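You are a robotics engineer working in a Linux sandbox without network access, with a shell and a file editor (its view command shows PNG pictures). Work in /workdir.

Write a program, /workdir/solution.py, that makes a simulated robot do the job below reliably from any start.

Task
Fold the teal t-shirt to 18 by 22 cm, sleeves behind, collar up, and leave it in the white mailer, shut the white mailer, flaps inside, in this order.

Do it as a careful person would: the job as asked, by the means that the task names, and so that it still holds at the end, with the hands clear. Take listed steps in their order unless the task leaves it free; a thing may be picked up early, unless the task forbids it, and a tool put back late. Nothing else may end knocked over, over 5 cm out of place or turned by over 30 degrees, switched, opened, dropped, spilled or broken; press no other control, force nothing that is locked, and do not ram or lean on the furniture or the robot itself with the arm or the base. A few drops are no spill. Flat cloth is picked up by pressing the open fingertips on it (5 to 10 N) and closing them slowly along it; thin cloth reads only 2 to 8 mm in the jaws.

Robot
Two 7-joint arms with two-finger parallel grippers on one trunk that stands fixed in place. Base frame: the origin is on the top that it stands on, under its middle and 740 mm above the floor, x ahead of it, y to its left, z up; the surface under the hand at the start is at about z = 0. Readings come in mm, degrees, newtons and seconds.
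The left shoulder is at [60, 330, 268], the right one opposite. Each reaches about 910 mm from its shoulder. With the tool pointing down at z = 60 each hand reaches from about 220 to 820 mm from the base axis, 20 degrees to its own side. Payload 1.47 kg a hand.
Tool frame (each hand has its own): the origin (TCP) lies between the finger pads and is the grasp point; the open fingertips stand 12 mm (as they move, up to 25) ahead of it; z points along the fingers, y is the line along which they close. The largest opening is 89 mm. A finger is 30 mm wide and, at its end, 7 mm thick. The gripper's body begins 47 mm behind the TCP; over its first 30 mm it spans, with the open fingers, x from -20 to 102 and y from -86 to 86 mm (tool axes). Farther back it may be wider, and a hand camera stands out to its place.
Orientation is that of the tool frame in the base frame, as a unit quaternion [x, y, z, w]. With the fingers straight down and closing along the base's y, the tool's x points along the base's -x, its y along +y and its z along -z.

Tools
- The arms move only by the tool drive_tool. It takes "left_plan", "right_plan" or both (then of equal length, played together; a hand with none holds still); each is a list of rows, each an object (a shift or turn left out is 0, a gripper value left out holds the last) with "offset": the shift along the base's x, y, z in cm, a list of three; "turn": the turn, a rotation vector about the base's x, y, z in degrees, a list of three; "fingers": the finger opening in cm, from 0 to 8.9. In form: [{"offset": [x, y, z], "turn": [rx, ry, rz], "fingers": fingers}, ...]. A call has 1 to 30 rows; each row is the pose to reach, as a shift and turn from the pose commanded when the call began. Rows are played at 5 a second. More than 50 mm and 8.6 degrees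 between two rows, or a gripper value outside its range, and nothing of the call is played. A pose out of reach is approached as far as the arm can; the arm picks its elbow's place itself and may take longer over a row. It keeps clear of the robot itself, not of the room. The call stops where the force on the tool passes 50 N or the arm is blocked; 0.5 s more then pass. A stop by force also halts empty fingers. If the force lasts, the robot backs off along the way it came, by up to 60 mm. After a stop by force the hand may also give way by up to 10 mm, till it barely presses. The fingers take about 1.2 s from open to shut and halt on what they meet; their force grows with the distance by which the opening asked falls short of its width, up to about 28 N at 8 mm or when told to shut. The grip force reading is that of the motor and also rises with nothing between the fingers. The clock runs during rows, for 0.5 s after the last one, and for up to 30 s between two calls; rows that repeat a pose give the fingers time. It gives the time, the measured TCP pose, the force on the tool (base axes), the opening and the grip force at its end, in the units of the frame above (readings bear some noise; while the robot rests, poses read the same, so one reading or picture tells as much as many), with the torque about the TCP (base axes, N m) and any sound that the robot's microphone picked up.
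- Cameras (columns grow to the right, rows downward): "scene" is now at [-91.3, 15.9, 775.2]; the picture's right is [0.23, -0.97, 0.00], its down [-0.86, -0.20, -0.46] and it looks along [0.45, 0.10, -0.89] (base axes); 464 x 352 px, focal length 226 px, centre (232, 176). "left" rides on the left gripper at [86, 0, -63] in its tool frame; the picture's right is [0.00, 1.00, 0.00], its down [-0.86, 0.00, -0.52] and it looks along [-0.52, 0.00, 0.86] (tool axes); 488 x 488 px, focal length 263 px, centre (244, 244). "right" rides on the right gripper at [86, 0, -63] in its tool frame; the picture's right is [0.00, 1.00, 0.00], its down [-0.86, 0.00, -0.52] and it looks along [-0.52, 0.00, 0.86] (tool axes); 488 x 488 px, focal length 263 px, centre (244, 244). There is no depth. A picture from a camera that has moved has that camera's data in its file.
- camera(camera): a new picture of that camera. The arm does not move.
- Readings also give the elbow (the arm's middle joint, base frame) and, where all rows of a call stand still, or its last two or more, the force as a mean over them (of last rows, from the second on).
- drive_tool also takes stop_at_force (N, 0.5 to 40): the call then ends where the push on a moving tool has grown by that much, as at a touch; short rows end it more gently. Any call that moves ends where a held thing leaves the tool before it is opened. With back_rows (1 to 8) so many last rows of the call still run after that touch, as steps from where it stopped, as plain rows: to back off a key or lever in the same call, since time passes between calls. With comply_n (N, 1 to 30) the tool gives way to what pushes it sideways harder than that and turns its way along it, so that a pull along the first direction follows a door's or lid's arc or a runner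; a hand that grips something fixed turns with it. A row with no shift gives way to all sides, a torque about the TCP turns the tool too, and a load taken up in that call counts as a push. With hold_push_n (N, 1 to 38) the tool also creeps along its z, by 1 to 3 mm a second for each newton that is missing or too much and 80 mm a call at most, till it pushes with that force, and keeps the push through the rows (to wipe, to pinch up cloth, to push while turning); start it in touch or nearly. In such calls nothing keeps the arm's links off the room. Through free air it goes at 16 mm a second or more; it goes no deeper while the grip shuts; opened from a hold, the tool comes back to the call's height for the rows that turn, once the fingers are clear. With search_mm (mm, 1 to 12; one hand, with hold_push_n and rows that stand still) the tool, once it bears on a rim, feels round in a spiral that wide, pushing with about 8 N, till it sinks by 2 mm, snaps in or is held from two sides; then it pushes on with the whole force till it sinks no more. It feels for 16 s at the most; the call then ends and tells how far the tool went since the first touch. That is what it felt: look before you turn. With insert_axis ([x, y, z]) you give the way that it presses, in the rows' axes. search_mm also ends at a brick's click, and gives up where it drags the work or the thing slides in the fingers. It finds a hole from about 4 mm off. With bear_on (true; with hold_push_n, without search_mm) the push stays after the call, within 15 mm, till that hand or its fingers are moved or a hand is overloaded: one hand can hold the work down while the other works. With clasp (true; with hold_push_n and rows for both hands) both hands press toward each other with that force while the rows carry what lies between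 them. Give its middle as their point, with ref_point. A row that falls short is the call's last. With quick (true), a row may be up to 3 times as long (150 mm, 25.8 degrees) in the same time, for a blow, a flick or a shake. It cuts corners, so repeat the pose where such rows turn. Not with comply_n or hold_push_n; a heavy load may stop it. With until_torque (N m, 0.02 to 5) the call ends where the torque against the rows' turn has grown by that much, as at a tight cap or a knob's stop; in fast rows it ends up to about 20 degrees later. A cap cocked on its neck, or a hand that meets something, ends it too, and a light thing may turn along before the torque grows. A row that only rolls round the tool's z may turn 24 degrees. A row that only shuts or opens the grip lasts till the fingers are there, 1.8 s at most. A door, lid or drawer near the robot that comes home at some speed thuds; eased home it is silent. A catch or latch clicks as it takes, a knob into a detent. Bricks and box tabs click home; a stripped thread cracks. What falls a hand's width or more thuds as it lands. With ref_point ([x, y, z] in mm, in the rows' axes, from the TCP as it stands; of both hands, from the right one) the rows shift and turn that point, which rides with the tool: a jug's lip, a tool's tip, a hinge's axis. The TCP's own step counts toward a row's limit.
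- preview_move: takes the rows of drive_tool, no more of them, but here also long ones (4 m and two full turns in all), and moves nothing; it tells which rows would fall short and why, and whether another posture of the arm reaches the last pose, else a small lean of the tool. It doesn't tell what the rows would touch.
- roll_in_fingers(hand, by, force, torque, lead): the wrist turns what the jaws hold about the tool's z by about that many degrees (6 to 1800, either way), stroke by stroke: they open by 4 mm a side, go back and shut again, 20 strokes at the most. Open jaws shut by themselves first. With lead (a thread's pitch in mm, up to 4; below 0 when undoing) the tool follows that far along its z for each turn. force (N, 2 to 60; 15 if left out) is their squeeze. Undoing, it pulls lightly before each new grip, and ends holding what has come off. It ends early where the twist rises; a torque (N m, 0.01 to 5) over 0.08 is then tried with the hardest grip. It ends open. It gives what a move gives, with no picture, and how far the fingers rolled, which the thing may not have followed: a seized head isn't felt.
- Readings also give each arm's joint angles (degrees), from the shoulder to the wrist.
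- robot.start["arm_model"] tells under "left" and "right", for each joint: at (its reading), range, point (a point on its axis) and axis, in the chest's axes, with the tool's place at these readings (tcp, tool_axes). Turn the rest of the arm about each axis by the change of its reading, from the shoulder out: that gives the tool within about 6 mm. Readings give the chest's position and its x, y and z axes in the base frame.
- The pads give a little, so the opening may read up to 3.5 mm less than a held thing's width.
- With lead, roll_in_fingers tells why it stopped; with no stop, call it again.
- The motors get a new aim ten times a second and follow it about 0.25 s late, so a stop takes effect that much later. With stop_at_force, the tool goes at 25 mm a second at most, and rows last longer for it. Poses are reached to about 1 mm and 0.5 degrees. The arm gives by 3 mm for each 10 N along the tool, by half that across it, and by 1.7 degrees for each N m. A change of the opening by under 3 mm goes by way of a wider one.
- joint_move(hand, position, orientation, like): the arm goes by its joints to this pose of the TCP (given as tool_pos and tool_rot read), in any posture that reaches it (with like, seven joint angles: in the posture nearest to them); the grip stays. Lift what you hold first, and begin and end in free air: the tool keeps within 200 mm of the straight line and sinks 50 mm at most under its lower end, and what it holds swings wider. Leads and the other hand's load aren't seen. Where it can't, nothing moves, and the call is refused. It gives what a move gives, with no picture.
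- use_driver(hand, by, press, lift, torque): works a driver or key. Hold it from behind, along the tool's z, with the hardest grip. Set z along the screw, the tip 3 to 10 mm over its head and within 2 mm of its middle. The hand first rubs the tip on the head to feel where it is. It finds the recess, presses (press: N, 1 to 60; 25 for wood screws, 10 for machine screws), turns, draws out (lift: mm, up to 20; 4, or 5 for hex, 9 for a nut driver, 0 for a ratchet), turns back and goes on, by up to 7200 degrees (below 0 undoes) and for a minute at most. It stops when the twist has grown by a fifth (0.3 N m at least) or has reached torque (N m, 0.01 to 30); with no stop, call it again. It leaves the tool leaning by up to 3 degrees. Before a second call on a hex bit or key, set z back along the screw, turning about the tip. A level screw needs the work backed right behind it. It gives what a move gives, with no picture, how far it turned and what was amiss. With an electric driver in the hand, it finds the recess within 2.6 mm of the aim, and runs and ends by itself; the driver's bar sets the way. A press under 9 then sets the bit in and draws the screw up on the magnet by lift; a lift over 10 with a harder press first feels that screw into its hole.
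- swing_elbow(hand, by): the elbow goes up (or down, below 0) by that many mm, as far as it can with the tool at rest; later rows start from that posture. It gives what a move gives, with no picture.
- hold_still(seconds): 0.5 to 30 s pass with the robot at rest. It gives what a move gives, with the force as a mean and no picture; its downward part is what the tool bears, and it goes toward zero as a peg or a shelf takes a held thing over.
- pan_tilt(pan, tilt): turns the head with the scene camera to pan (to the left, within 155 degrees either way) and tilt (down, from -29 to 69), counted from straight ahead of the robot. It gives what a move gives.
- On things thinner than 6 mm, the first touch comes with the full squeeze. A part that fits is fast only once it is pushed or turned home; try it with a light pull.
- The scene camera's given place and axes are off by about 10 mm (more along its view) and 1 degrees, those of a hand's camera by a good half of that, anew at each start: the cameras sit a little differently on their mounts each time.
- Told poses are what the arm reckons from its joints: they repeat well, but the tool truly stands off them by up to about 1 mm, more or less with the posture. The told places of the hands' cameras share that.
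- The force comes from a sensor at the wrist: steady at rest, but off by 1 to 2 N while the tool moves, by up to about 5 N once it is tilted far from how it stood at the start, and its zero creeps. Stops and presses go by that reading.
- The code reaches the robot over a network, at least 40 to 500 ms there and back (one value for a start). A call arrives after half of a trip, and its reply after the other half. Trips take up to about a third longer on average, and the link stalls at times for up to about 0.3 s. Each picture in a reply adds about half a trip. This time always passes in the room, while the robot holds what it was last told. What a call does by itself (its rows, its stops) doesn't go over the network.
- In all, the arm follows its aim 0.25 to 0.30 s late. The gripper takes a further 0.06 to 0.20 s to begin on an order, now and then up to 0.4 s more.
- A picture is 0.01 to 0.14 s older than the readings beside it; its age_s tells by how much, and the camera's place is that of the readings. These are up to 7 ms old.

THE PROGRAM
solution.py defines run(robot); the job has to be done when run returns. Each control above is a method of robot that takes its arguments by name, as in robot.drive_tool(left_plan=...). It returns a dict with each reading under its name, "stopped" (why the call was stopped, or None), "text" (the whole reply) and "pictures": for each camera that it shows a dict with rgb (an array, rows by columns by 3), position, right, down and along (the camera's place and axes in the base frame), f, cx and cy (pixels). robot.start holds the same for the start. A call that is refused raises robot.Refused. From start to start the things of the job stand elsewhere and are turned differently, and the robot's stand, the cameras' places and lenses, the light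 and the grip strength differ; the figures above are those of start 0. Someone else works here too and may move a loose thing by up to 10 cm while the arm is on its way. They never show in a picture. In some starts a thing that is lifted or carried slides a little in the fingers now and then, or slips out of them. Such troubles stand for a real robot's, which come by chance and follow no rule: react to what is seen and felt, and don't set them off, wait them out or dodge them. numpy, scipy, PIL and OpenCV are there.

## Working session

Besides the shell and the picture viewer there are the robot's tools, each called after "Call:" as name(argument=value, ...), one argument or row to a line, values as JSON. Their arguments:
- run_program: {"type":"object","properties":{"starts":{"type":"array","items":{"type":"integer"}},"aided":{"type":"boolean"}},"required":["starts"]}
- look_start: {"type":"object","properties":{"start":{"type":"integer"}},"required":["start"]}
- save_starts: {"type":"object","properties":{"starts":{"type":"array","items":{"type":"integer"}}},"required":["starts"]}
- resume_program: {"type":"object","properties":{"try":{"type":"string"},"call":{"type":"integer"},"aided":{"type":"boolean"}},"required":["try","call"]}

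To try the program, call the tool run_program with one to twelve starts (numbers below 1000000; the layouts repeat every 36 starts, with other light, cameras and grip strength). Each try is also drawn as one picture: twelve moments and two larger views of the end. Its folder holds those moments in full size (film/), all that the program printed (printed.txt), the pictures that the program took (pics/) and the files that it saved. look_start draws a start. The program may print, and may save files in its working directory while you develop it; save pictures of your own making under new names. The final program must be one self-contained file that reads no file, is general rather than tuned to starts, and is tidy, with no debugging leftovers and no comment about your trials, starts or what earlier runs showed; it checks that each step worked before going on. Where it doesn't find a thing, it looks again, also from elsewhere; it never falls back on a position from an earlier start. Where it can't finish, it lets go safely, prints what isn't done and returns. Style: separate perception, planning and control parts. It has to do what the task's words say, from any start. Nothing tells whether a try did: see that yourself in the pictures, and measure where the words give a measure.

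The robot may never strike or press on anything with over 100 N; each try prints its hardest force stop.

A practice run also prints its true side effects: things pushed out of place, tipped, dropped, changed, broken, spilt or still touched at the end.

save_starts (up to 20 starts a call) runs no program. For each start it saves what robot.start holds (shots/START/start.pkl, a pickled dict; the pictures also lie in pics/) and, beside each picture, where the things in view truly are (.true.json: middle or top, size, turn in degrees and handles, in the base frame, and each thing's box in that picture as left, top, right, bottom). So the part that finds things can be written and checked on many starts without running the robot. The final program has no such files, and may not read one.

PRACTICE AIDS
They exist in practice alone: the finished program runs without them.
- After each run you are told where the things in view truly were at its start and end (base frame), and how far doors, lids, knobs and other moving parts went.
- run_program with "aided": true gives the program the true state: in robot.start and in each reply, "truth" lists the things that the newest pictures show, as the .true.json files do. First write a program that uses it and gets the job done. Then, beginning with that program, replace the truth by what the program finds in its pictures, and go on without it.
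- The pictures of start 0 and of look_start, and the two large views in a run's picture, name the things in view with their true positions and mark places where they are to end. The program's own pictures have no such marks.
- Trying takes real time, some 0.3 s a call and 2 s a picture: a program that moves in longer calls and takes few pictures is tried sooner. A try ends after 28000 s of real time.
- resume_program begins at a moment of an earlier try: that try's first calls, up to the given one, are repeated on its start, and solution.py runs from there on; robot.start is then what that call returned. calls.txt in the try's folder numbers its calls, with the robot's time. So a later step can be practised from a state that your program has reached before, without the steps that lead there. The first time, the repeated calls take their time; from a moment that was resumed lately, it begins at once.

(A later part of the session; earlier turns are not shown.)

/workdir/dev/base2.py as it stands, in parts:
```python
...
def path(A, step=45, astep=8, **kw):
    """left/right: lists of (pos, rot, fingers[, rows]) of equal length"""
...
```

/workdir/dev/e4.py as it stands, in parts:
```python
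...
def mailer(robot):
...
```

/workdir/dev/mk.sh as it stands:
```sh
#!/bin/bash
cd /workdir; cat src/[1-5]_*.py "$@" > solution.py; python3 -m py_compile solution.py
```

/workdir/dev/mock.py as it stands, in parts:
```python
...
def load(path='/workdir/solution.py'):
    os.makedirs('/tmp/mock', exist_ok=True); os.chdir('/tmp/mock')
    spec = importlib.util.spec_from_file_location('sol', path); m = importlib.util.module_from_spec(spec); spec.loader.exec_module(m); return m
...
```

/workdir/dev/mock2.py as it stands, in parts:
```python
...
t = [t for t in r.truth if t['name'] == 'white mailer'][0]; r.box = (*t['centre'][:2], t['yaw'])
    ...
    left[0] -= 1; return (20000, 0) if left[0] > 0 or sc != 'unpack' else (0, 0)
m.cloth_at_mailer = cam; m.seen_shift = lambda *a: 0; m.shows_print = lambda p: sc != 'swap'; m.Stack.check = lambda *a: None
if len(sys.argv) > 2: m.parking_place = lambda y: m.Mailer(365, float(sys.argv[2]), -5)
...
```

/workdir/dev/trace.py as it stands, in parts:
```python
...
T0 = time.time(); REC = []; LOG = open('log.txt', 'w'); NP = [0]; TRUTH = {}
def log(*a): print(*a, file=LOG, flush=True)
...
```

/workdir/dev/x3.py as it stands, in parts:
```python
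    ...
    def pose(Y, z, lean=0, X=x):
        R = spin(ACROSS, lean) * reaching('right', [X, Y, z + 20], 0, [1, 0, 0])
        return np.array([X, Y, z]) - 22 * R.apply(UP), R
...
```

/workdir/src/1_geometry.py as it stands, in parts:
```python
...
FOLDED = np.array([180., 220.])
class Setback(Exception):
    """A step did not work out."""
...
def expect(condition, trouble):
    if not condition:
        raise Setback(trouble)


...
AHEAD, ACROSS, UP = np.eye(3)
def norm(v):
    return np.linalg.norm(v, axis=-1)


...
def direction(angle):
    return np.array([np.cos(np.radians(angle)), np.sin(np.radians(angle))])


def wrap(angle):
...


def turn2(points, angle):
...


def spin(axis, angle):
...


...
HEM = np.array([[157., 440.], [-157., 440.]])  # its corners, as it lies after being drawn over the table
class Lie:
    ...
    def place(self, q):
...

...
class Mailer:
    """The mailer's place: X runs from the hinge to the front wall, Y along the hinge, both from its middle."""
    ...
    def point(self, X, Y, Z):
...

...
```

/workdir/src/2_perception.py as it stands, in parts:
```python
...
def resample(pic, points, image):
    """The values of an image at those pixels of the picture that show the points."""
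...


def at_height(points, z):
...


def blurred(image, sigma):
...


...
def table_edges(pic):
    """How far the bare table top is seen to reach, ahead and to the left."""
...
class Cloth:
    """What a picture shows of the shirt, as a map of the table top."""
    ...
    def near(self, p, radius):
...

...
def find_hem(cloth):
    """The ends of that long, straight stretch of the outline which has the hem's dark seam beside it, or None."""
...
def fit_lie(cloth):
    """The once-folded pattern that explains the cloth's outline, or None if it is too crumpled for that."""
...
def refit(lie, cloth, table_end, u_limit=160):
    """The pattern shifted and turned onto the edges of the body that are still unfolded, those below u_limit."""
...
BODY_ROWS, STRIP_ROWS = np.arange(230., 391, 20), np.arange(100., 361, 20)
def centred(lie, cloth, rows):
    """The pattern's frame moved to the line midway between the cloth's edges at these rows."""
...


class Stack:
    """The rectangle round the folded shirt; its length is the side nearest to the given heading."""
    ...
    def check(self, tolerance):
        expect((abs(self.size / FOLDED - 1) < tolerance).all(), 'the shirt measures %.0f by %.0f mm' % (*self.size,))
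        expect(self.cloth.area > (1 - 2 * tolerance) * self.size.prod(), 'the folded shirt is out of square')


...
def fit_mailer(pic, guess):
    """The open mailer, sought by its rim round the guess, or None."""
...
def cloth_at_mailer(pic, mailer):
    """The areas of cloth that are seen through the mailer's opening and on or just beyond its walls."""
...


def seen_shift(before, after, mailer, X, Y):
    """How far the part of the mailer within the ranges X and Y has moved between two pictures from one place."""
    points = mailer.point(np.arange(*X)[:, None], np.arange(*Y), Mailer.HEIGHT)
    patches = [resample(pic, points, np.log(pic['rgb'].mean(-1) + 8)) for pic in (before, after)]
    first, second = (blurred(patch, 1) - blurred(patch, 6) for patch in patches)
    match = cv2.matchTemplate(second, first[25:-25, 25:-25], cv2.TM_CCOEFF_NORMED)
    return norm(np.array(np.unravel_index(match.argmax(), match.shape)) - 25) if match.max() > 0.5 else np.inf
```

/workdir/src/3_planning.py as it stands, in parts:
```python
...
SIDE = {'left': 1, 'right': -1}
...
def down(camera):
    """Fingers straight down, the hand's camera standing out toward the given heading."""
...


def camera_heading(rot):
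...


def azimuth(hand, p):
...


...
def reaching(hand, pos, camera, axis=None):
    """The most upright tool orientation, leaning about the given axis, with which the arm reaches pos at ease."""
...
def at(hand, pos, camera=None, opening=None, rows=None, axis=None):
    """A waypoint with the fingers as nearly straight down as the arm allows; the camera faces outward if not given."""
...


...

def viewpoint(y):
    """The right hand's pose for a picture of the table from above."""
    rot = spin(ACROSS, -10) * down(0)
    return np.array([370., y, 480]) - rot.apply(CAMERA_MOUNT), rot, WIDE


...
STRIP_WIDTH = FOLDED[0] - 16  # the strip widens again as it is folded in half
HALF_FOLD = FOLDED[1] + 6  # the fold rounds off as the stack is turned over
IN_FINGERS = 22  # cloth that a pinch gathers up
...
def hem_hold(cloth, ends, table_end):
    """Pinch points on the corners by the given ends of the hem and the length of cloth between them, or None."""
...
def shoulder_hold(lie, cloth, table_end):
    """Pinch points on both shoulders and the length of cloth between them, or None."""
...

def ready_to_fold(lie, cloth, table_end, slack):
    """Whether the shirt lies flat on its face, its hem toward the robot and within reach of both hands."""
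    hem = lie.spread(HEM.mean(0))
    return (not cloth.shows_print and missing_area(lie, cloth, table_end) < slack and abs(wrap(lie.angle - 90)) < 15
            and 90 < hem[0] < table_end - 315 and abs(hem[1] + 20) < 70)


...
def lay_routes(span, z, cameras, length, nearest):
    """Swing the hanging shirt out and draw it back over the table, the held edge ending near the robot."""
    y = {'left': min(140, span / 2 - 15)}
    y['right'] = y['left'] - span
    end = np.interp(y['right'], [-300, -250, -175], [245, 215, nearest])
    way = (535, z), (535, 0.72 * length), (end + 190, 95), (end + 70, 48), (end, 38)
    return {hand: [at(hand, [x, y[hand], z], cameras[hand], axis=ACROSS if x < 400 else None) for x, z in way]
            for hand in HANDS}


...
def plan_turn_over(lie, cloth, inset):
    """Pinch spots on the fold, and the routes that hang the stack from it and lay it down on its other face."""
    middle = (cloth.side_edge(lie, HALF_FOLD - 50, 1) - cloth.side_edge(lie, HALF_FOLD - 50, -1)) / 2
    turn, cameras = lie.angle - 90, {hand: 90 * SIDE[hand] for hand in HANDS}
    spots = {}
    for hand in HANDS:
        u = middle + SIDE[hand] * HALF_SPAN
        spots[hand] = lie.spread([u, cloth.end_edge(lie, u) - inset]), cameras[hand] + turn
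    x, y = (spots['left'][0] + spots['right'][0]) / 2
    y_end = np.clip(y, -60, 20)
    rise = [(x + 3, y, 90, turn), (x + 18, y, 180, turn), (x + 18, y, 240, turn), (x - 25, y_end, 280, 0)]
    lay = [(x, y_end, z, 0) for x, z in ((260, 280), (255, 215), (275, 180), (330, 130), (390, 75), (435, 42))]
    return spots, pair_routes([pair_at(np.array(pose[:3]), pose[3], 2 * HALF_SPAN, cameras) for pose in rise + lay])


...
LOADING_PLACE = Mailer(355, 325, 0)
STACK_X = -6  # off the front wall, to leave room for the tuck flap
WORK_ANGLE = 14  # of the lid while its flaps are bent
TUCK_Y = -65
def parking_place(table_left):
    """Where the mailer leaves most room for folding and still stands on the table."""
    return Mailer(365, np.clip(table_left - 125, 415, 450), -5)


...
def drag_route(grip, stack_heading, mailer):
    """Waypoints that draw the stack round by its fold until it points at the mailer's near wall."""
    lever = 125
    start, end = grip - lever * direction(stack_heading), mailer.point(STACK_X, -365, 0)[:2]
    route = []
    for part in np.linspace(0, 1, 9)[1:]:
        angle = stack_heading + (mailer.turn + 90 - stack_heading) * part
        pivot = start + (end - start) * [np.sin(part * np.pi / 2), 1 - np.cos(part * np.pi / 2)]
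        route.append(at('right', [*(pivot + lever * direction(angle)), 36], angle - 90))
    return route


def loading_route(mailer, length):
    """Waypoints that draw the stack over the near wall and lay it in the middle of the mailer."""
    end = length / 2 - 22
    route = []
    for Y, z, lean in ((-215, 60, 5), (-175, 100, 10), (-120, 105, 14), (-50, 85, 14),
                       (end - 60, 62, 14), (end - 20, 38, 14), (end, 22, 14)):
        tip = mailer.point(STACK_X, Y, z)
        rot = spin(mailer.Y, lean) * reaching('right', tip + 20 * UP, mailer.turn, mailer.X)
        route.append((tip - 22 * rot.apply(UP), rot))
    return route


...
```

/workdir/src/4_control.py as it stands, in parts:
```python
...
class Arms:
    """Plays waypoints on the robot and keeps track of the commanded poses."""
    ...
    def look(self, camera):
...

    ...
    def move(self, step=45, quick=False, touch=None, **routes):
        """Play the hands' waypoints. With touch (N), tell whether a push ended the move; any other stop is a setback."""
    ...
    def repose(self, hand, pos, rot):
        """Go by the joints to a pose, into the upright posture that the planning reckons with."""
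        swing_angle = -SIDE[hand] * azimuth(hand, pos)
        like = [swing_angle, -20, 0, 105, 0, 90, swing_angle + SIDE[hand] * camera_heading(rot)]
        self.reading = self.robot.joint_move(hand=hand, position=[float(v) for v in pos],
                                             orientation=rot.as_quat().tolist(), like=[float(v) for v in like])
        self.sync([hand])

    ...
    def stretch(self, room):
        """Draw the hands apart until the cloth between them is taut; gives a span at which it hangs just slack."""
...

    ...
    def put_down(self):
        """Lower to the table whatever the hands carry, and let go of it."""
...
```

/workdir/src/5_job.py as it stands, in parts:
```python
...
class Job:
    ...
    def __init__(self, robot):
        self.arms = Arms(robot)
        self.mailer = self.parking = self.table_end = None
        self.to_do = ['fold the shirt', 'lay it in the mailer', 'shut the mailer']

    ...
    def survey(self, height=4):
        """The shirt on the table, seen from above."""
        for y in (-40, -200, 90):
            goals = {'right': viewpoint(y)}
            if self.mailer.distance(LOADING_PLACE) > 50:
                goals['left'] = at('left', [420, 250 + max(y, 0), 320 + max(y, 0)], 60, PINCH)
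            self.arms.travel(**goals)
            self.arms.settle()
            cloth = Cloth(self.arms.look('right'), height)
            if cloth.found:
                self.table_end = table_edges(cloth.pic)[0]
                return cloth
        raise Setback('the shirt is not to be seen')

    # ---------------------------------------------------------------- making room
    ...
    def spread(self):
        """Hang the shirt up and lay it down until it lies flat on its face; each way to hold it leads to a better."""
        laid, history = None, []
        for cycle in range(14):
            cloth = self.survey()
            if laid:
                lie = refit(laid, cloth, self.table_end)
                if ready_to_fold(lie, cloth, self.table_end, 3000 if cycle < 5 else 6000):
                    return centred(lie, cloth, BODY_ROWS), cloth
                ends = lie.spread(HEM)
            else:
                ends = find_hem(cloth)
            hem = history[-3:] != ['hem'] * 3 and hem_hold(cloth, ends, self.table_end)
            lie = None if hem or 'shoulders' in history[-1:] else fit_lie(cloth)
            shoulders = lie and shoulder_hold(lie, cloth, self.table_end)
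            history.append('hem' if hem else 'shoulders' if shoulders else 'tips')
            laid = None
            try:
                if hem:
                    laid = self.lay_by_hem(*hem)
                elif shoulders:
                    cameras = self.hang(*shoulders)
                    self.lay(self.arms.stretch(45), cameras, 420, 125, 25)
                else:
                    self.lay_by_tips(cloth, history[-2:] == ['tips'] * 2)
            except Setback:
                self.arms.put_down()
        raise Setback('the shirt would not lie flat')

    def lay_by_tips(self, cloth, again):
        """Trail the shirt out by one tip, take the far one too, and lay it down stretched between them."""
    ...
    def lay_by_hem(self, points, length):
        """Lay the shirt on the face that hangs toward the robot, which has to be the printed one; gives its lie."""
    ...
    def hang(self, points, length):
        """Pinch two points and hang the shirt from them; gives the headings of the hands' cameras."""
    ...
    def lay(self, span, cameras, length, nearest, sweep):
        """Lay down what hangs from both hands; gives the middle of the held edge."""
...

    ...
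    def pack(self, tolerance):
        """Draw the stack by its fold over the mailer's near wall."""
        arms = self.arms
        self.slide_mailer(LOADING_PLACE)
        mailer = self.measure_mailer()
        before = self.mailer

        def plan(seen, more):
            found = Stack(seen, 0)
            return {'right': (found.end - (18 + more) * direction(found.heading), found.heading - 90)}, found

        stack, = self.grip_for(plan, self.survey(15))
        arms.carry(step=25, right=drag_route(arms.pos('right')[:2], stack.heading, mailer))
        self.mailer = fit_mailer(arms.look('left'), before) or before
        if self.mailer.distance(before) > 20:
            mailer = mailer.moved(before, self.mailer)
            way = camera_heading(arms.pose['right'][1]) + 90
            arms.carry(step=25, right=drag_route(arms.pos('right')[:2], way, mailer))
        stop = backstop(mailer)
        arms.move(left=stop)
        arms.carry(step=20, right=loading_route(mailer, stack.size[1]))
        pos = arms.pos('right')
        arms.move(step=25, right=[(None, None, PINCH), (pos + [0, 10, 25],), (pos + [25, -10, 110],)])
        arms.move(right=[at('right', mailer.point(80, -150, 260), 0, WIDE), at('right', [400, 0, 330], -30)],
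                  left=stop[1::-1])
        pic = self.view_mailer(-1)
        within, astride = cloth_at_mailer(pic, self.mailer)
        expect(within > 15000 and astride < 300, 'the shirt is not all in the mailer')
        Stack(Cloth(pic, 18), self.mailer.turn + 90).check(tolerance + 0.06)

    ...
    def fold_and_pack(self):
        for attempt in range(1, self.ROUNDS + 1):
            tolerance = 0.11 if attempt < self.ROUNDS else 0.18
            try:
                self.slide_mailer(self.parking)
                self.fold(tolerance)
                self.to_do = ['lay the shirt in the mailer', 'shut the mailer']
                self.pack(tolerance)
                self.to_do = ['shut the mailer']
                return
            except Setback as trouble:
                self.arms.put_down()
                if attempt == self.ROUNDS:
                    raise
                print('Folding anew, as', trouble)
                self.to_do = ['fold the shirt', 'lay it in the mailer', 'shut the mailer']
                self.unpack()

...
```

View /workdir/pics/m.png

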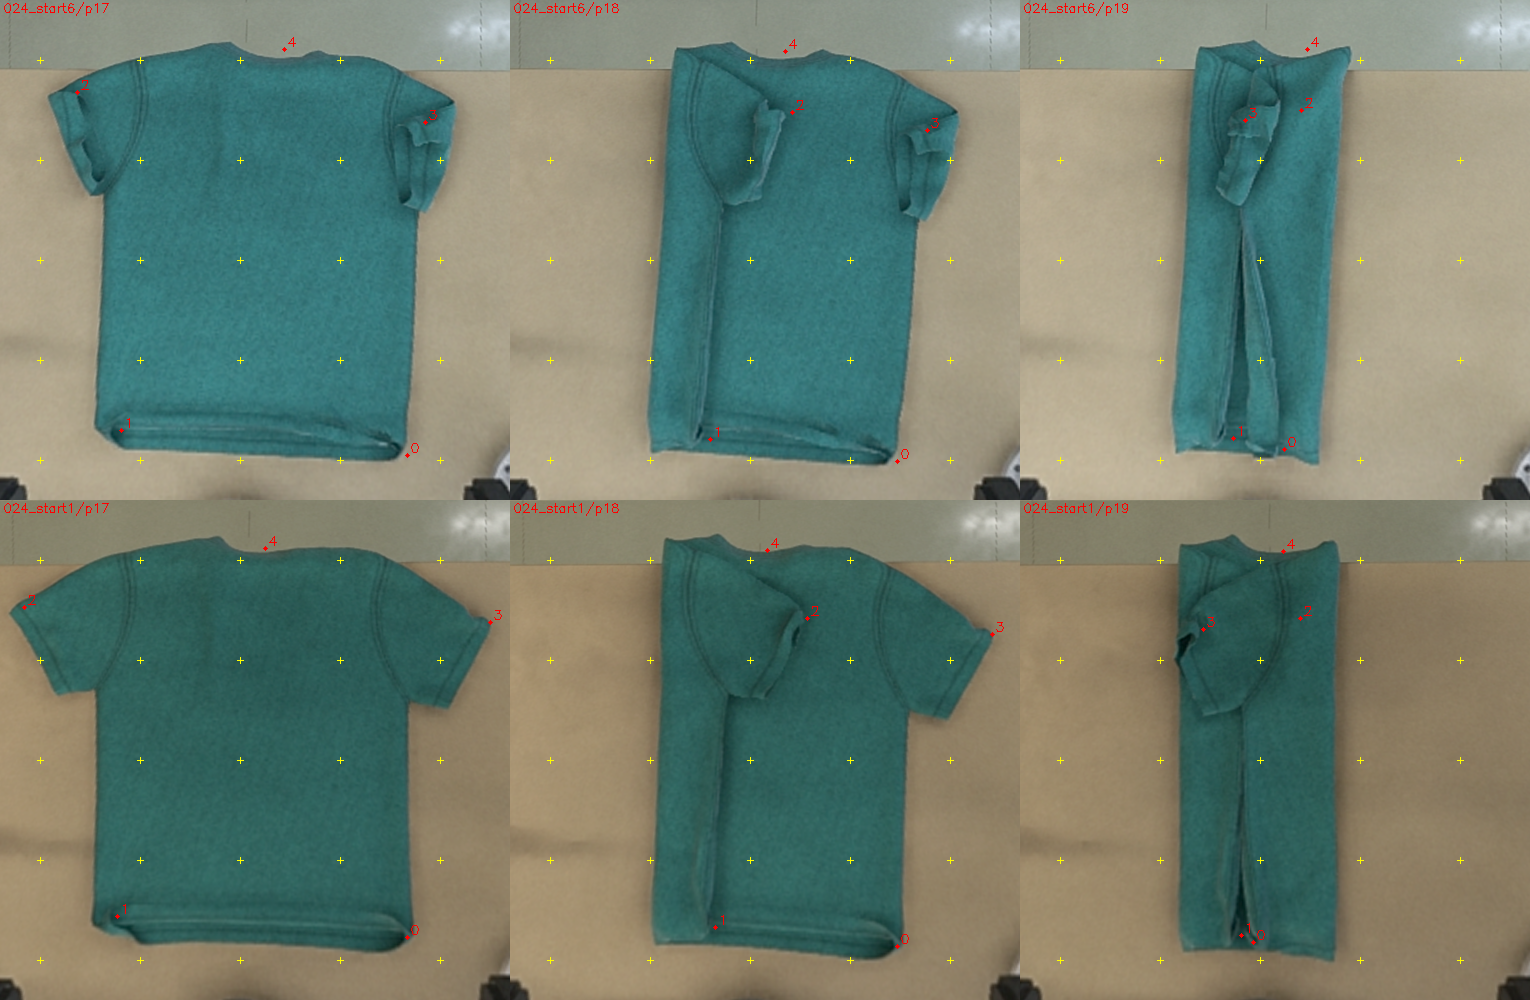

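```bash
cd /workdir && python3 - <<'EOF'
import sys,glob,pickle,numpy as np,cv2
sys.path.insert(0,'/workdir/dev')
from mock import load
m=load()
ims=[]
for run,ps in (('024_start4',(28,29)),('024_start6',(30,31)),('024_start1',(30,31)),('024_start7',(25,26))):
    for p in ps:
        d=pickle.load(open(glob.glob('/workdir/runs/%s/p%d*'%(run,p))[0],'rb')); pic=d['pic']
        c=m.Cloth(pic,18); s=m.Stack(c,90); hull=cv2.contourArea(cv2.convexHull(c.points.astype(np.float32)))
        q=m.turn2(c.points,-s.heading); w=[np.ptp(q[abs(q[:,0]-x)<4,1]) for x in np.linspace(q[:,0].min()+25,q[:,0].max()-15,6)]
        mm=m.fit_mailer(pic,m.Mailer(355,325,0))
        print(run,p,s.size.round(),round(s.heading),'fill %.2f hull %.2f'%(c.area/s.size.prod(),hull/s.size.prod()),np.round(w),m.cloth_at_mailer(pic,mm))
        X,Y=np.meshgrid(np.arange(150,-150,-.75),np.arange(170,-170,-.75),indexing='ij')
        im=m.resample(pic,mm.point(X,Y,18),pic['rgb']); ims.append(np.clip(255*(im/255)**.7,0,255).astype(np.uint8))
cv2.imwrite('/workdir/pics/m.png',np.vstack([np.hstack(ims[0::2]),np.hstack(ims[1::2])])[...,::-1])
EOF
```

```text
024_start4 28 [201. 211.] 82 fill 0.90 hull 0.94 [199. 203. 194. 174. 166. 165.] (np.float64(26928.0), np.float64(0.0))
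024_start4 29 [198. 207.] 83 fill 0.90 hull 0.95 [198. 201. 193. 172. 164. 163.] (np.float64(26016.0), np.float64(0.0))
024_start6 30 [169. 211.] 83 fill 0.93 hull 0.96 [170. 170. 162. 154. 150. 152.] (np.float64(22764.0), np.float64(0.0))
024_start6 31 [170. 208.] 84 fill 0.93 hull 0.96 [170. 171. 166. 158. 154. 152.] (np.float64(22624.0), np.float64(0.0))
024_start1 30 [177. 211.] 84 fill 0.78 hull 0.93 [173. 179. 172. 167. 149. 148.] (np.float64(23572.0), np.float64(0.0))
024_start1 31 [177. 201.] 83 fill 0.91 hull 0.94 [169. 178. 173. 171. 151. 152.] (np.float64(22872.0), np.float64(0.0))
024_start7 25 [190. 223.] 80 fill 0.90 hull 0.93 [192. 188. 187. 172. 170. 148.] (np.float64(26824.0), np.float64(0.0))
024_start7 26 [187. 221.] 85 fill 0.90 hull 0.94 [189. 187. 187. 173. 167. 135.] (np.float64(25884.0), np.float64(0.0))
```

View /workdir/pics/m.png

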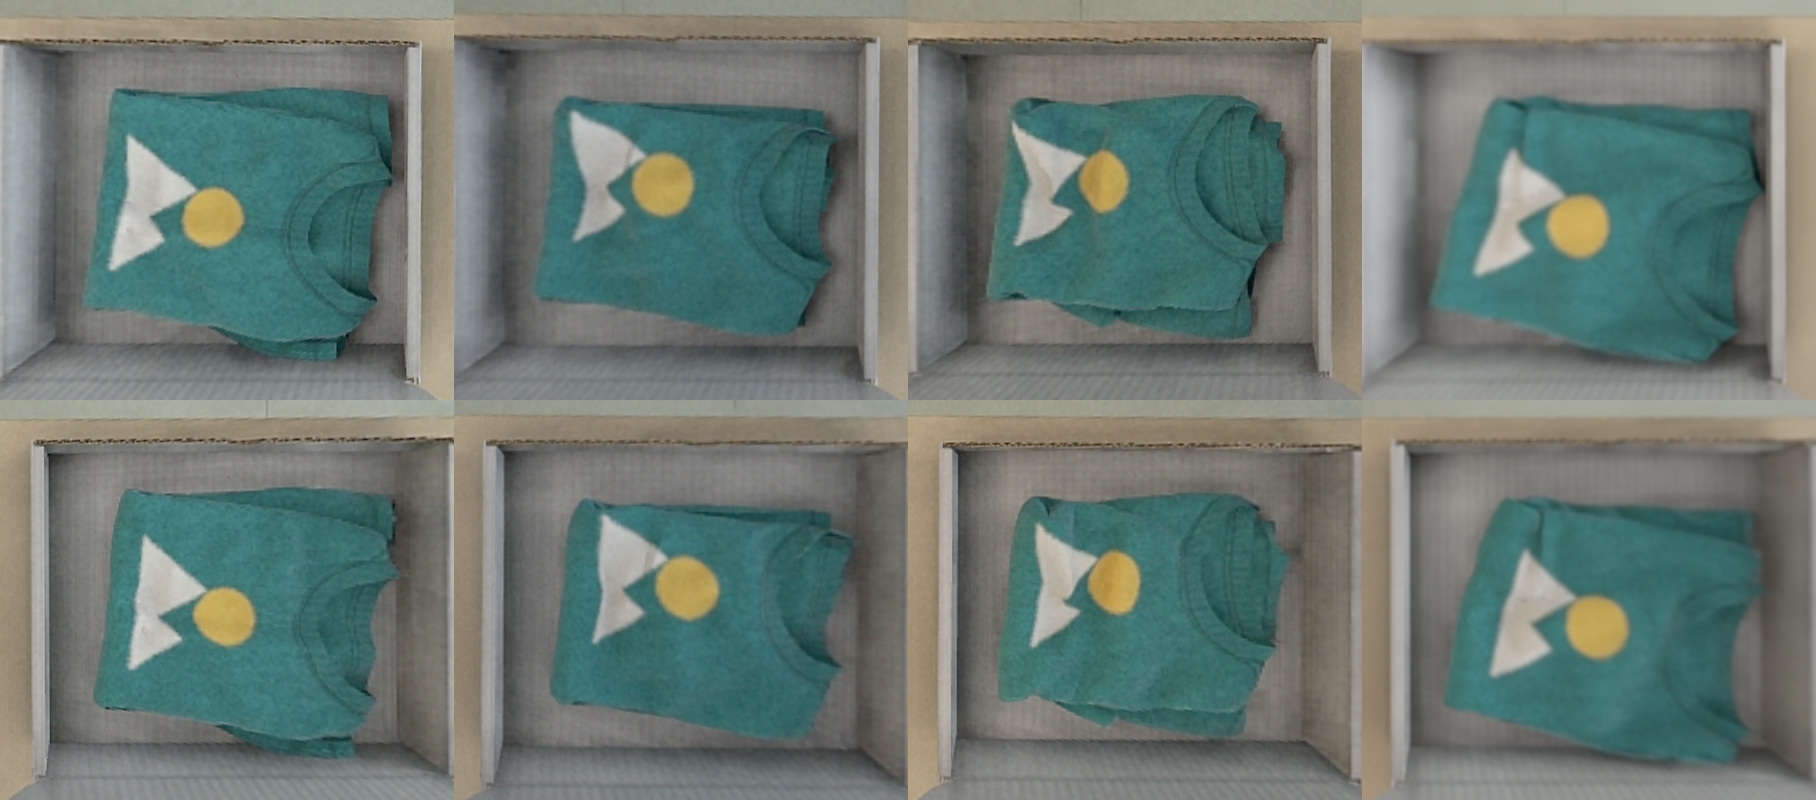

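```bash
cd /workdir && cp -r src /tmp/src_024 && python3 - <<'EOF'
import re
def sub(path, old, new):
    s=open(path).read(); assert s.count(old)==1,(path,old,s.count(old)); open(path,'w').write(s.replace(old,new))
P,L,C,J='src/2_perception.py','src/3_planning.py','src/4_control.py','src/5_job.py'
# perception
sub(P,'''        expect(self.cloth.area > (1 - 2 * tolerance) * self.size.prod(), 'the folded shirt is out of square')
''','''        hull = cv2.contourArea(cv2.convexHull(self.cloth.points.astype(np.float32)))
        expect(hull > (1 - 1.3 * tolerance) * self.size.prod(), 'the folded shirt is out of square')
''')
sub(P,'''def seen_shift(before, after, mailer, X, Y):
    """How far the part of the mailer within the ranges X and Y has moved between two pictures from one place."""
    points = mailer.point(np.arange(*X)[:, None], np.arange(*Y), Mailer.HEIGHT)
    patches = [resample(pic, points, np.log(pic['rgb'].mean(-1) + 8)) for pic in (before, after)]
    first, second = (blurred(patch, 1) - blurred(patch, 6) for patch in patches)
    match = cv2.matchTemplate(second, first[25:-25, 25:-25], cv2.TM_CCOEFF_NORMED)
    return norm(np.array(np.unravel_index(match.argmax(), match.shape)) - 25) if match.max() > 0.5 else np.inf
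''','''def patch_shift(before, after, points, reach):
    """By how many steps of a grid of points what is seen there has shifted between two pictures; infinite if unclear."""
    patches = [resample(pic, points, np.log(pic['rgb'].mean(-1) + 8)) for pic in (before, after)]
    first, second = (blurred(patch, 1) - blurred(patch, 6) for patch in patches)
    match = cv2.matchTemplate(second, first[reach:-reach, reach:-reach], cv2.TM_CCOEFF_NORMED)
    return np.array(np.unravel_index(match.argmax(), match.shape)) - (reach if match.max() > 0.5 else np.inf)


def seen_shift(before, after, mailer, X, Y):
    """How far the part of the mailer within the ranges X and Y has moved between two pictures from one place."""
    return norm(patch_shift(before, after, mailer.point(np.arange(*X)[:, None], np.arange(*Y), Mailer.HEIGHT), 25))


def camera_error(pic, opposite):
    """By how much a picture misplaces the table, told by one from the same place but half a turn round; or None."""
    offsets = np.stack(np.meshgrid(np.arange(-160., 161), np.arange(-250., 251), indexing='ij'), -1)
    shift = patch_shift(opposite, pic, at_height(pic['position'][:2] + offsets, 5), 50)
    return np.r_[shift / 2, 0] if abs(shift).max() < 50 else None
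''')
# planning
sub(L,'''def viewpoint(y):
    """The right hand's pose for a picture of the table from above."""
    rot = spin(ACROSS, -10) * down(0)
''','''def viewpoint(y, turn=0):
    """The right hand's pose for a picture of the table from above."""
    rot = spin(UP, turn) * spin(ACROSS, -10) * down(0)
''')
sub(L,"HALF_FOLD = FOLDED[1] + 6  # the fold rounds off as the stack is turned over","HALF_FOLD = FOLDED[1] + 13  # the fold takes up cloth as it rounds off")
sub(L,'''def ready_to_fold(lie''','''def next_hold(cloth, laid, history, table_end):
    """By what to take the shirt next, and the hold. Hem and shoulders take turns: each lay straightens the other end."""
    hem = history[-2:] != ['hem'] * 2 and hem_hold(cloth, laid.spread(HEM) if laid else find_hem(cloth), table_end)
    if hem and not laid:
        return 'hem', hem
    lie = history[-1:] != ['shoulders'] and (fit_lie(cloth) or laid)
    shoulders = lie and shoulder_hold(lie, cloth, table_end)
    return ('shoulders', shoulders) if shoulders else ('hem', hem) if hem else ('tips', None)


def ready_to_fold(lie''')
sub(L,"and 90 < hem[0] < table_end - 315","and 95 < hem[0] < table_end - 315")
sub(L,"y = {'left': min(140, span / 2 - 15)}","y = {'left': min(122, span / 2 - 15)}")
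sub(L,"((260, 280), (255, 215), (275, 180), (330, 130), (390, 75), (435, 42))","((250, 285), (242, 232), (265, 205), (330, 160), (395, 100), (444, 42))")
sub(L,"(x - 25, y_end, 280, 0)]","(x - 25, y_end, 285, 0)]")
sub(L,"STACK_X = -6  # off the front wall, to leave room for the tuck flap\n","STACK_X = -4  # off the front wall, to leave room for the tuck flap\nLAG = 7  # of the stack's heading behind the hand that draws it round\n")
sub(L,"np.clip(table_left - 125, 415, 450)","np.clip(table_left - 112, 433, 450)")
sub(L,"route.append(at('right', [*(pivot + lever * direction(angle)), 36], angle - 90))","route.append(at('right', [*(pivot + lever * direction(angle)), 36], angle - 90 + LAG * part))")
sub(L,"    end = length / 2 - 22\n","    end = np.clip(length, 210, 225) / 2 - 19\n")
sub(L,"reaching('right', tip + 20 * UP, mailer.turn, mailer.X)","reaching('right', tip + 20 * UP, mailer.turn + LAG, mailer.X)")
# job
sub(J,"self.mailer = self.parking = self.table_end = None","self.mailer = self.parking = self.table_end = self.camera_error = None")
sub(J,'''            cloth = Cloth(self.arms.look('right'), height)
            if cloth.found:
                self.table_end = table_edges(cloth.pic)[0]
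                return cloth
        raise Setback('the shirt is not to be seen')
''','''            pic = self.arms.look('right')
            if self.camera_error is None and len(Cloth(pic).near(pic['position'][:2], 60)):
                self.camera_error = camera_error(pic, self.opposite_view(y))
            if self.camera_error is not None:
                pic = {**pic, 'position': pic['position'] - self.camera_error}
            cloth = Cloth(pic, height)
            if cloth.found:
                self.table_end = table_edges(pic)[0]
                return cloth
        raise Setback('the shirt is not to be seen')

    def opposite_view(self, y):
        self.arms.move(quick=True, right=[viewpoint(y, turn) for turn in (60, 120, 180)])
        pic = self.arms.look('right')
        self.arms.move(quick=True, right=[viewpoint(y, turn) for turn in (120, 60, 0)])
        return pic
''')
s=open(J).read()
a=s.index("            if laid:\n                lie = refit(laid"); b=s.index("            except Setback:\n                self.arms.put_down()\n        raise Setback('the shirt would not lie flat')")
s=s[:a]+'''            lie = laid and refit(laid, cloth, self.table_end)
            if lie and ready_to_fold(lie, cloth, self.table_end, 1000 + 400 * cycle):
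                return centred(lie, cloth, BODY_ROWS), cloth
            part, hold = next_hold(cloth, lie, history, self.table_end)
            history.append(part)
            laid = None
            try:
                if part == 'hem':
                    laid = self.lay_by_hem(*hold)
                elif part == 'shoulders':
                    cameras = self.hang(*hold)
                    self.lay(self.arms.stretch(45), cameras, 420, 125, 25)
                else:
                    self.lay_by_tips(cloth, history[-2:] == ['tips'] * 2)
'''+s[b:]
open(J,'w').write(s)
sub(J,"way = camera_heading(arms.pose['right'][1]) + 90\n","way = camera_heading(arms.pose['right'][1]) + 90 - LAG\n")
sub(J,"(pos + [0, 10, 25],)","(pos + [0, 4, 25],)")
sub(J,"Stack(Cloth(pic, 18), self.mailer.turn + 90).check(tolerance + 0.06)","Stack(Cloth(pic, 18), self.mailer.turn + 90).check(tolerance)")
sub(J,"tolerance = 0.11 if attempt < self.ROUNDS else 0.18","tolerance = 0.13 if attempt < self.ROUNDS else 0.2")
EOF
cat > dev/y2.py <<'EOF'
log('WALL', time.strftime('%H:%M:%S'))
_mv = Arms.move
CAP = [7000]
def _capped(self, *a, **k):
    if time.time() - T0 > CAP[0]: raise RuntimeError('development time cap')
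    return _mv(self, *a, **k)
Arms.move = _capped
_ce = camera_error
def camera_error(*a):
    r = _ce(*a); log('   = camera_error', r); return r
_nh = next_hold
def next_hold(*a):
    r = _nh(*a); log('   = NEXT', r[0]); return r
EOF
cat > dev/y4.py <<'EOF'
_pack = Job.pack; _done = []
def _pack_once(self, tol):
    _pack(self, tol)
    box = [t for t in self.arms.robot.start.get('truth') or [] if t['name'] == 'white mailer']
    if not _done and box and abs(box[0]['centre'][0] - 365) < 3:
        _done.append(1); CAP[0] = 6000; raise Setback('forced, to practise unpacking')
Job.pack = _pack_once
EOF
dev/mk.sh && python3 dev/mock2.py 0 433 again 2>&1 | tail -42
```

```text
jm left [ 13. -21.   0. 123.   0.  78.  73.] []
-- lay_by_tips t26
jm left [ 13. -21.   0. 123.   0.  78.  73.] []
-- lay_by_hem t68
t84 left [157. 122. 128.] err0 elbow[-90. 432. 504.] q[ 41. -47.  25. 169.  23.  59. 115.]
t86 left [179. 122. 144.] err0 elbow[-87. 418. 511.] q[ 37. -44.  22. 165.  19.  60. 112.]
t86 left [201. 122. 160.] err0 elbow[-82. 405. 519.] q[ 34. -42.  21. 161.  16.  62. 110.]
-- lay_by_hem t95
t95 left [208. 121. 157.] err0 elbow[-85. 390. 521.] q[ 30. -41.  24. 161.  17.  61. 127.]
t95 right [ 176. -127.  124.] err0 elbow[ -81. -421.  514.] q[ 40. -43.  24. 168.  18.  56. 135.]
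t110 left [152. 122. 128.] err0 elbow[-87. 439. 503.] q[ 43. -47.  23. 169.  22.  59. 117.]
t111 left [175. 122. 144.] err0 elbow[-84. 424. 511.] q[ 40. -45.  21. 166.  19.  60. 114.]
t111 left [197. 121. 160.] err0 elbow[-79. 411. 519.] q[ 37. -42.  19. 162.  15.  62. 112.]
-- fold_side t121
-- fold_side t139
t158 right [416. -88. 403.] err88 elbow[ 107. -305.  561.] q[ 109.    2.  -93.   89.   12.   97. -121.]
t158 right [296. -40. 403.] err581 elbow[ 107. -305.  561.] q[ 109.    2.  -93.  144.   15.   36. -121.]
t161 right [284. -38. 380.] err602 elbow[ 107. -305.  561.] q[ 109.    2.  -93.  150.   15.   36. -121.]
t161 right [153. -45.  24.] err654 elbow[ 107. -305.  561.] q[ 109.    2.  -93.  124.   15.   51. -121.]
t166 right [153. -45.  24.] err654 elbow[ 107. -305.  561.] q[ 109.    2.  -93.  124.   15.   51. -121.]
t167 right [158. -46.  63.] err641 elbow[ 107. -305.  561.] q[ 109.    2.  -93.  124.   15.   51. -121.]
t167 right [478. -78.  46.] err437 elbow[ 169. -505.  483.] q[ 109.  -48.  -64.  181.  -51.   41. -121.]
t170 right [478. -78.  46.] err437 elbow[ 169. -505.  483.] q[ 109.  -48.  -64.  181.  -51.   41. -121.]
t170 right [492. -79. 136.] err460 elbow[ 169. -505.  483.] q[ 109.  -48.  -64.  181.  -51.   41. -121.]
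t172 right [492. -79. 136.] err460 elbow[ 169. -505.  483.] q[ 109.  -48.  -64.  181.  -51.   41. -121.]
t172 right [296. -40. 403.] err516 elbow[  87. -285.  561.] q[ 128.   -0.  -69.  176. -158.    2. -121.]
jm right [ 53. -24.   3. 113.  -7.  85.  55.] []
t185 row 14/20 arms gap 32 j7/j7 [369.  47. 124.] [358. -68. 124.]
t190 row 0/1 arms gap 32 j7/j7 [369.  47.  24.] [358. -68.  23.]
t191 row 10/30 arms gap 32 j7/j7 [371.  47. 255.] [363. -68. 255.]
t198 row 0/1 arms gap 32 j7/j7 [444.  47.  42.] [444. -69.  42.]
t199 row 4/5 arms gap 32 j7/j7 [454.  47. 132.] [454. -69. 132.]
-- pack t210
-- grip_and_slide t212
-- take_lid t265
t280 row 3/5 lid gap -22 right cam [425. 365. 380.] [241. 188. 200.]
-- bend_flat t285
-- bend_flat t305
-- lower_lid t317
-- press_home t343
The shirt lies folded in the shut mailer.
time 352
```

```bash
cd /workdir && python3 - <<'EOF'
def sub(path, old, new):
    s=open(path).read(); assert s.count(old)==1,(path,old,s.count(old)); open(path,'w').write(s.replace(old,new))
P,L,C,J='src/2_perception.py','src/3_planning.py','src/4_control.py','src/5_job.py'
sub(C,'''        swing_angle = -SIDE[hand] * azimuth(hand, pos)
        like = [swing_angle, -20, 0, 105, 0, 90, swing_angle + SIDE[hand] * camera_heading(rot)]
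''','''        way = azimuth(hand, pos)
        like = [-SIDE[hand] * way, -20, 0, 105, 0, 90, SIDE[hand] * wrap(camera_heading(rot) - way)]
''')
sub(J,'''        self.arms.move(quick=True, right=[viewpoint(y, turn) for turn in (60, 120, 180)])
        pic = self.arms.look('right')
        self.arms.move(quick=True, right=[viewpoint(y, turn) for turn in (120, 60, 0)])
        return pic
''','''        self.arms.repose('right', *viewpoint(y, 180)[:2])
        pic = self.arms.look('right')
        self.arms.repose('right', *viewpoint(y)[:2])
        return pic
''')
EOF
sed -i "s/^m.cloth_at_mailer = cam;/m.camera_error = lambda *a: np.zeros(3); m.cloth_at_mailer = cam;/" dev/mock2.py
dev/mk.sh && python3 dev/mock2.py 0 433 again 2>&1 | tail -42 | grep -v "j7/j7"
python3 - <<'EOF'
# synthetic check of camera_error: render a saved top view into the opposite camera, with a known mounting error
import sys,glob,pickle,numpy as np,cv2
sys.path.insert(0,'/workdir/dev')
from mock import load
m=load()
for f in ('024_start6/p08','024_start1/p08','024_start4/p08','024_start7/p10'):
    pic=pickle.load(open(glob.glob('/workdir/runs/'+f+'*')[0],'rb'))['pic']
    b=np.array([7.,-11,0]); true={**pic,'position':pic['position']-b}
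    F=np.array([-1,-1,1.]); opp={**pic,**{k:np.array(pic[k])*F for k in ('right','down','along')}}
    u,v=np.meshgrid(np.arange(488)+.5,np.arange(488)+.5); d=opp['along']+((u-244)/pic['f'])[...,None]*opp['right']+((v-244)/pic['f'])[...,None]*opp['down']
    o=pic['position']-b*F; P=o+d*((5-o[2])/np.minimum(d[...,2],-.01))[...,None]
    opp['rgb']=m.resample(true,P,pic['rgb']).astype(np.uint8)
    print(f,m.camera_error(pic,opp),len(m.Cloth(pic).near(pic['position'][:2],60)),type(pic['position']))
EOF
```

```text
jm right [ 40. -23.  -0. 114.   0.  88.  40.] []
jm left [ -7. -17.  -0. 106.   0.  91.  -8.] []
-- grip_and_slide t10
jm left [ 13. -21.   0. 123.   0.  78.  73.] []
-- lay_by_tips t26
jm left [ 13. -21.   0. 123.   0.  78.  73.] []
jm right [  35.   11.   -2.   73.    6.  104. -145.] []
jm right [ 53. -24.   3. 113.  -7.  85.  55.] []
-- lay_by_hem t69
t85 left [157. 122. 128.] err0 elbow[-90. 432. 504.] q[ 41. -47.  25. 169.  23.  59. 115.]
t87 left [179. 122. 144.] err0 elbow[-87. 418. 511.] q[ 37. -44.  22. 165.  19.  60. 112.]
t87 left [201. 122. 160.] err0 elbow[-82. 405. 519.] q[ 34. -42.  21. 161.  16.  62. 110.]
-- lay_by_hem t90
t90 left [208. 121. 157.] err0 elbow[-85. 390. 521.] q[ 30. -41.  24. 161.  17.  61. 127.]
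t90 left [165. 119. 124.] err0 elbow[-97. 410. 508.] q[ 36. -45.  31. 167.  24.  58. 137.]
t104 left [152. 122. 128.] err0 elbow[-87. 439. 503.] q[ 43. -47.  23. 169.  22.  59. 117.]
t106 left [175. 122. 144.] err0 elbow[-84. 424. 511.] q[ 40. -45.  21. 166.  19.  60. 114.]
t106 left [197. 121. 160.] err0 elbow[-79. 411. 519.] q[ 37. -42.  19. 162.  15.  62. 112.]
-- fold_side t109
-- fold_side t121
-- pack t170
-- grip_and_slide t172
-- take_lid t218
jm right [ 44.   1.  -0.  87.   0.  92. 114.] []
t237 row 4/5 lid gap -22 right cam [425. 365. 380.] [241. 188. 200.]
-- bend_flat t243
-- bend_flat t263
-- lower_lid t275
-- press_home t300
The shirt lies folded in the shut mailer.
time 310
024_start6/p08 [  7. -11.   0.] 2301 <class 'numpy.ndarray'>
024_start1/p08 [  7. -11.   0.] 2637 <class 'numpy.ndarray'>
024_start4/p08 [  7. -11.   0.] 1819 <class 'numpy.ndarray'>
024_start7/p10 [  7. -11.   0.] 2831 <class 'numpy.ndarray'>
```

```bash
cd /workdir && dev/mk.sh dev/trace.py dev/y2.py dev/y4.py && python3 dev/mock2.py 0 433 plain 2>&1 | tail -3
```

```text
-- press_home t281
The shirt lies folded in the shut mailer.
time 290
```

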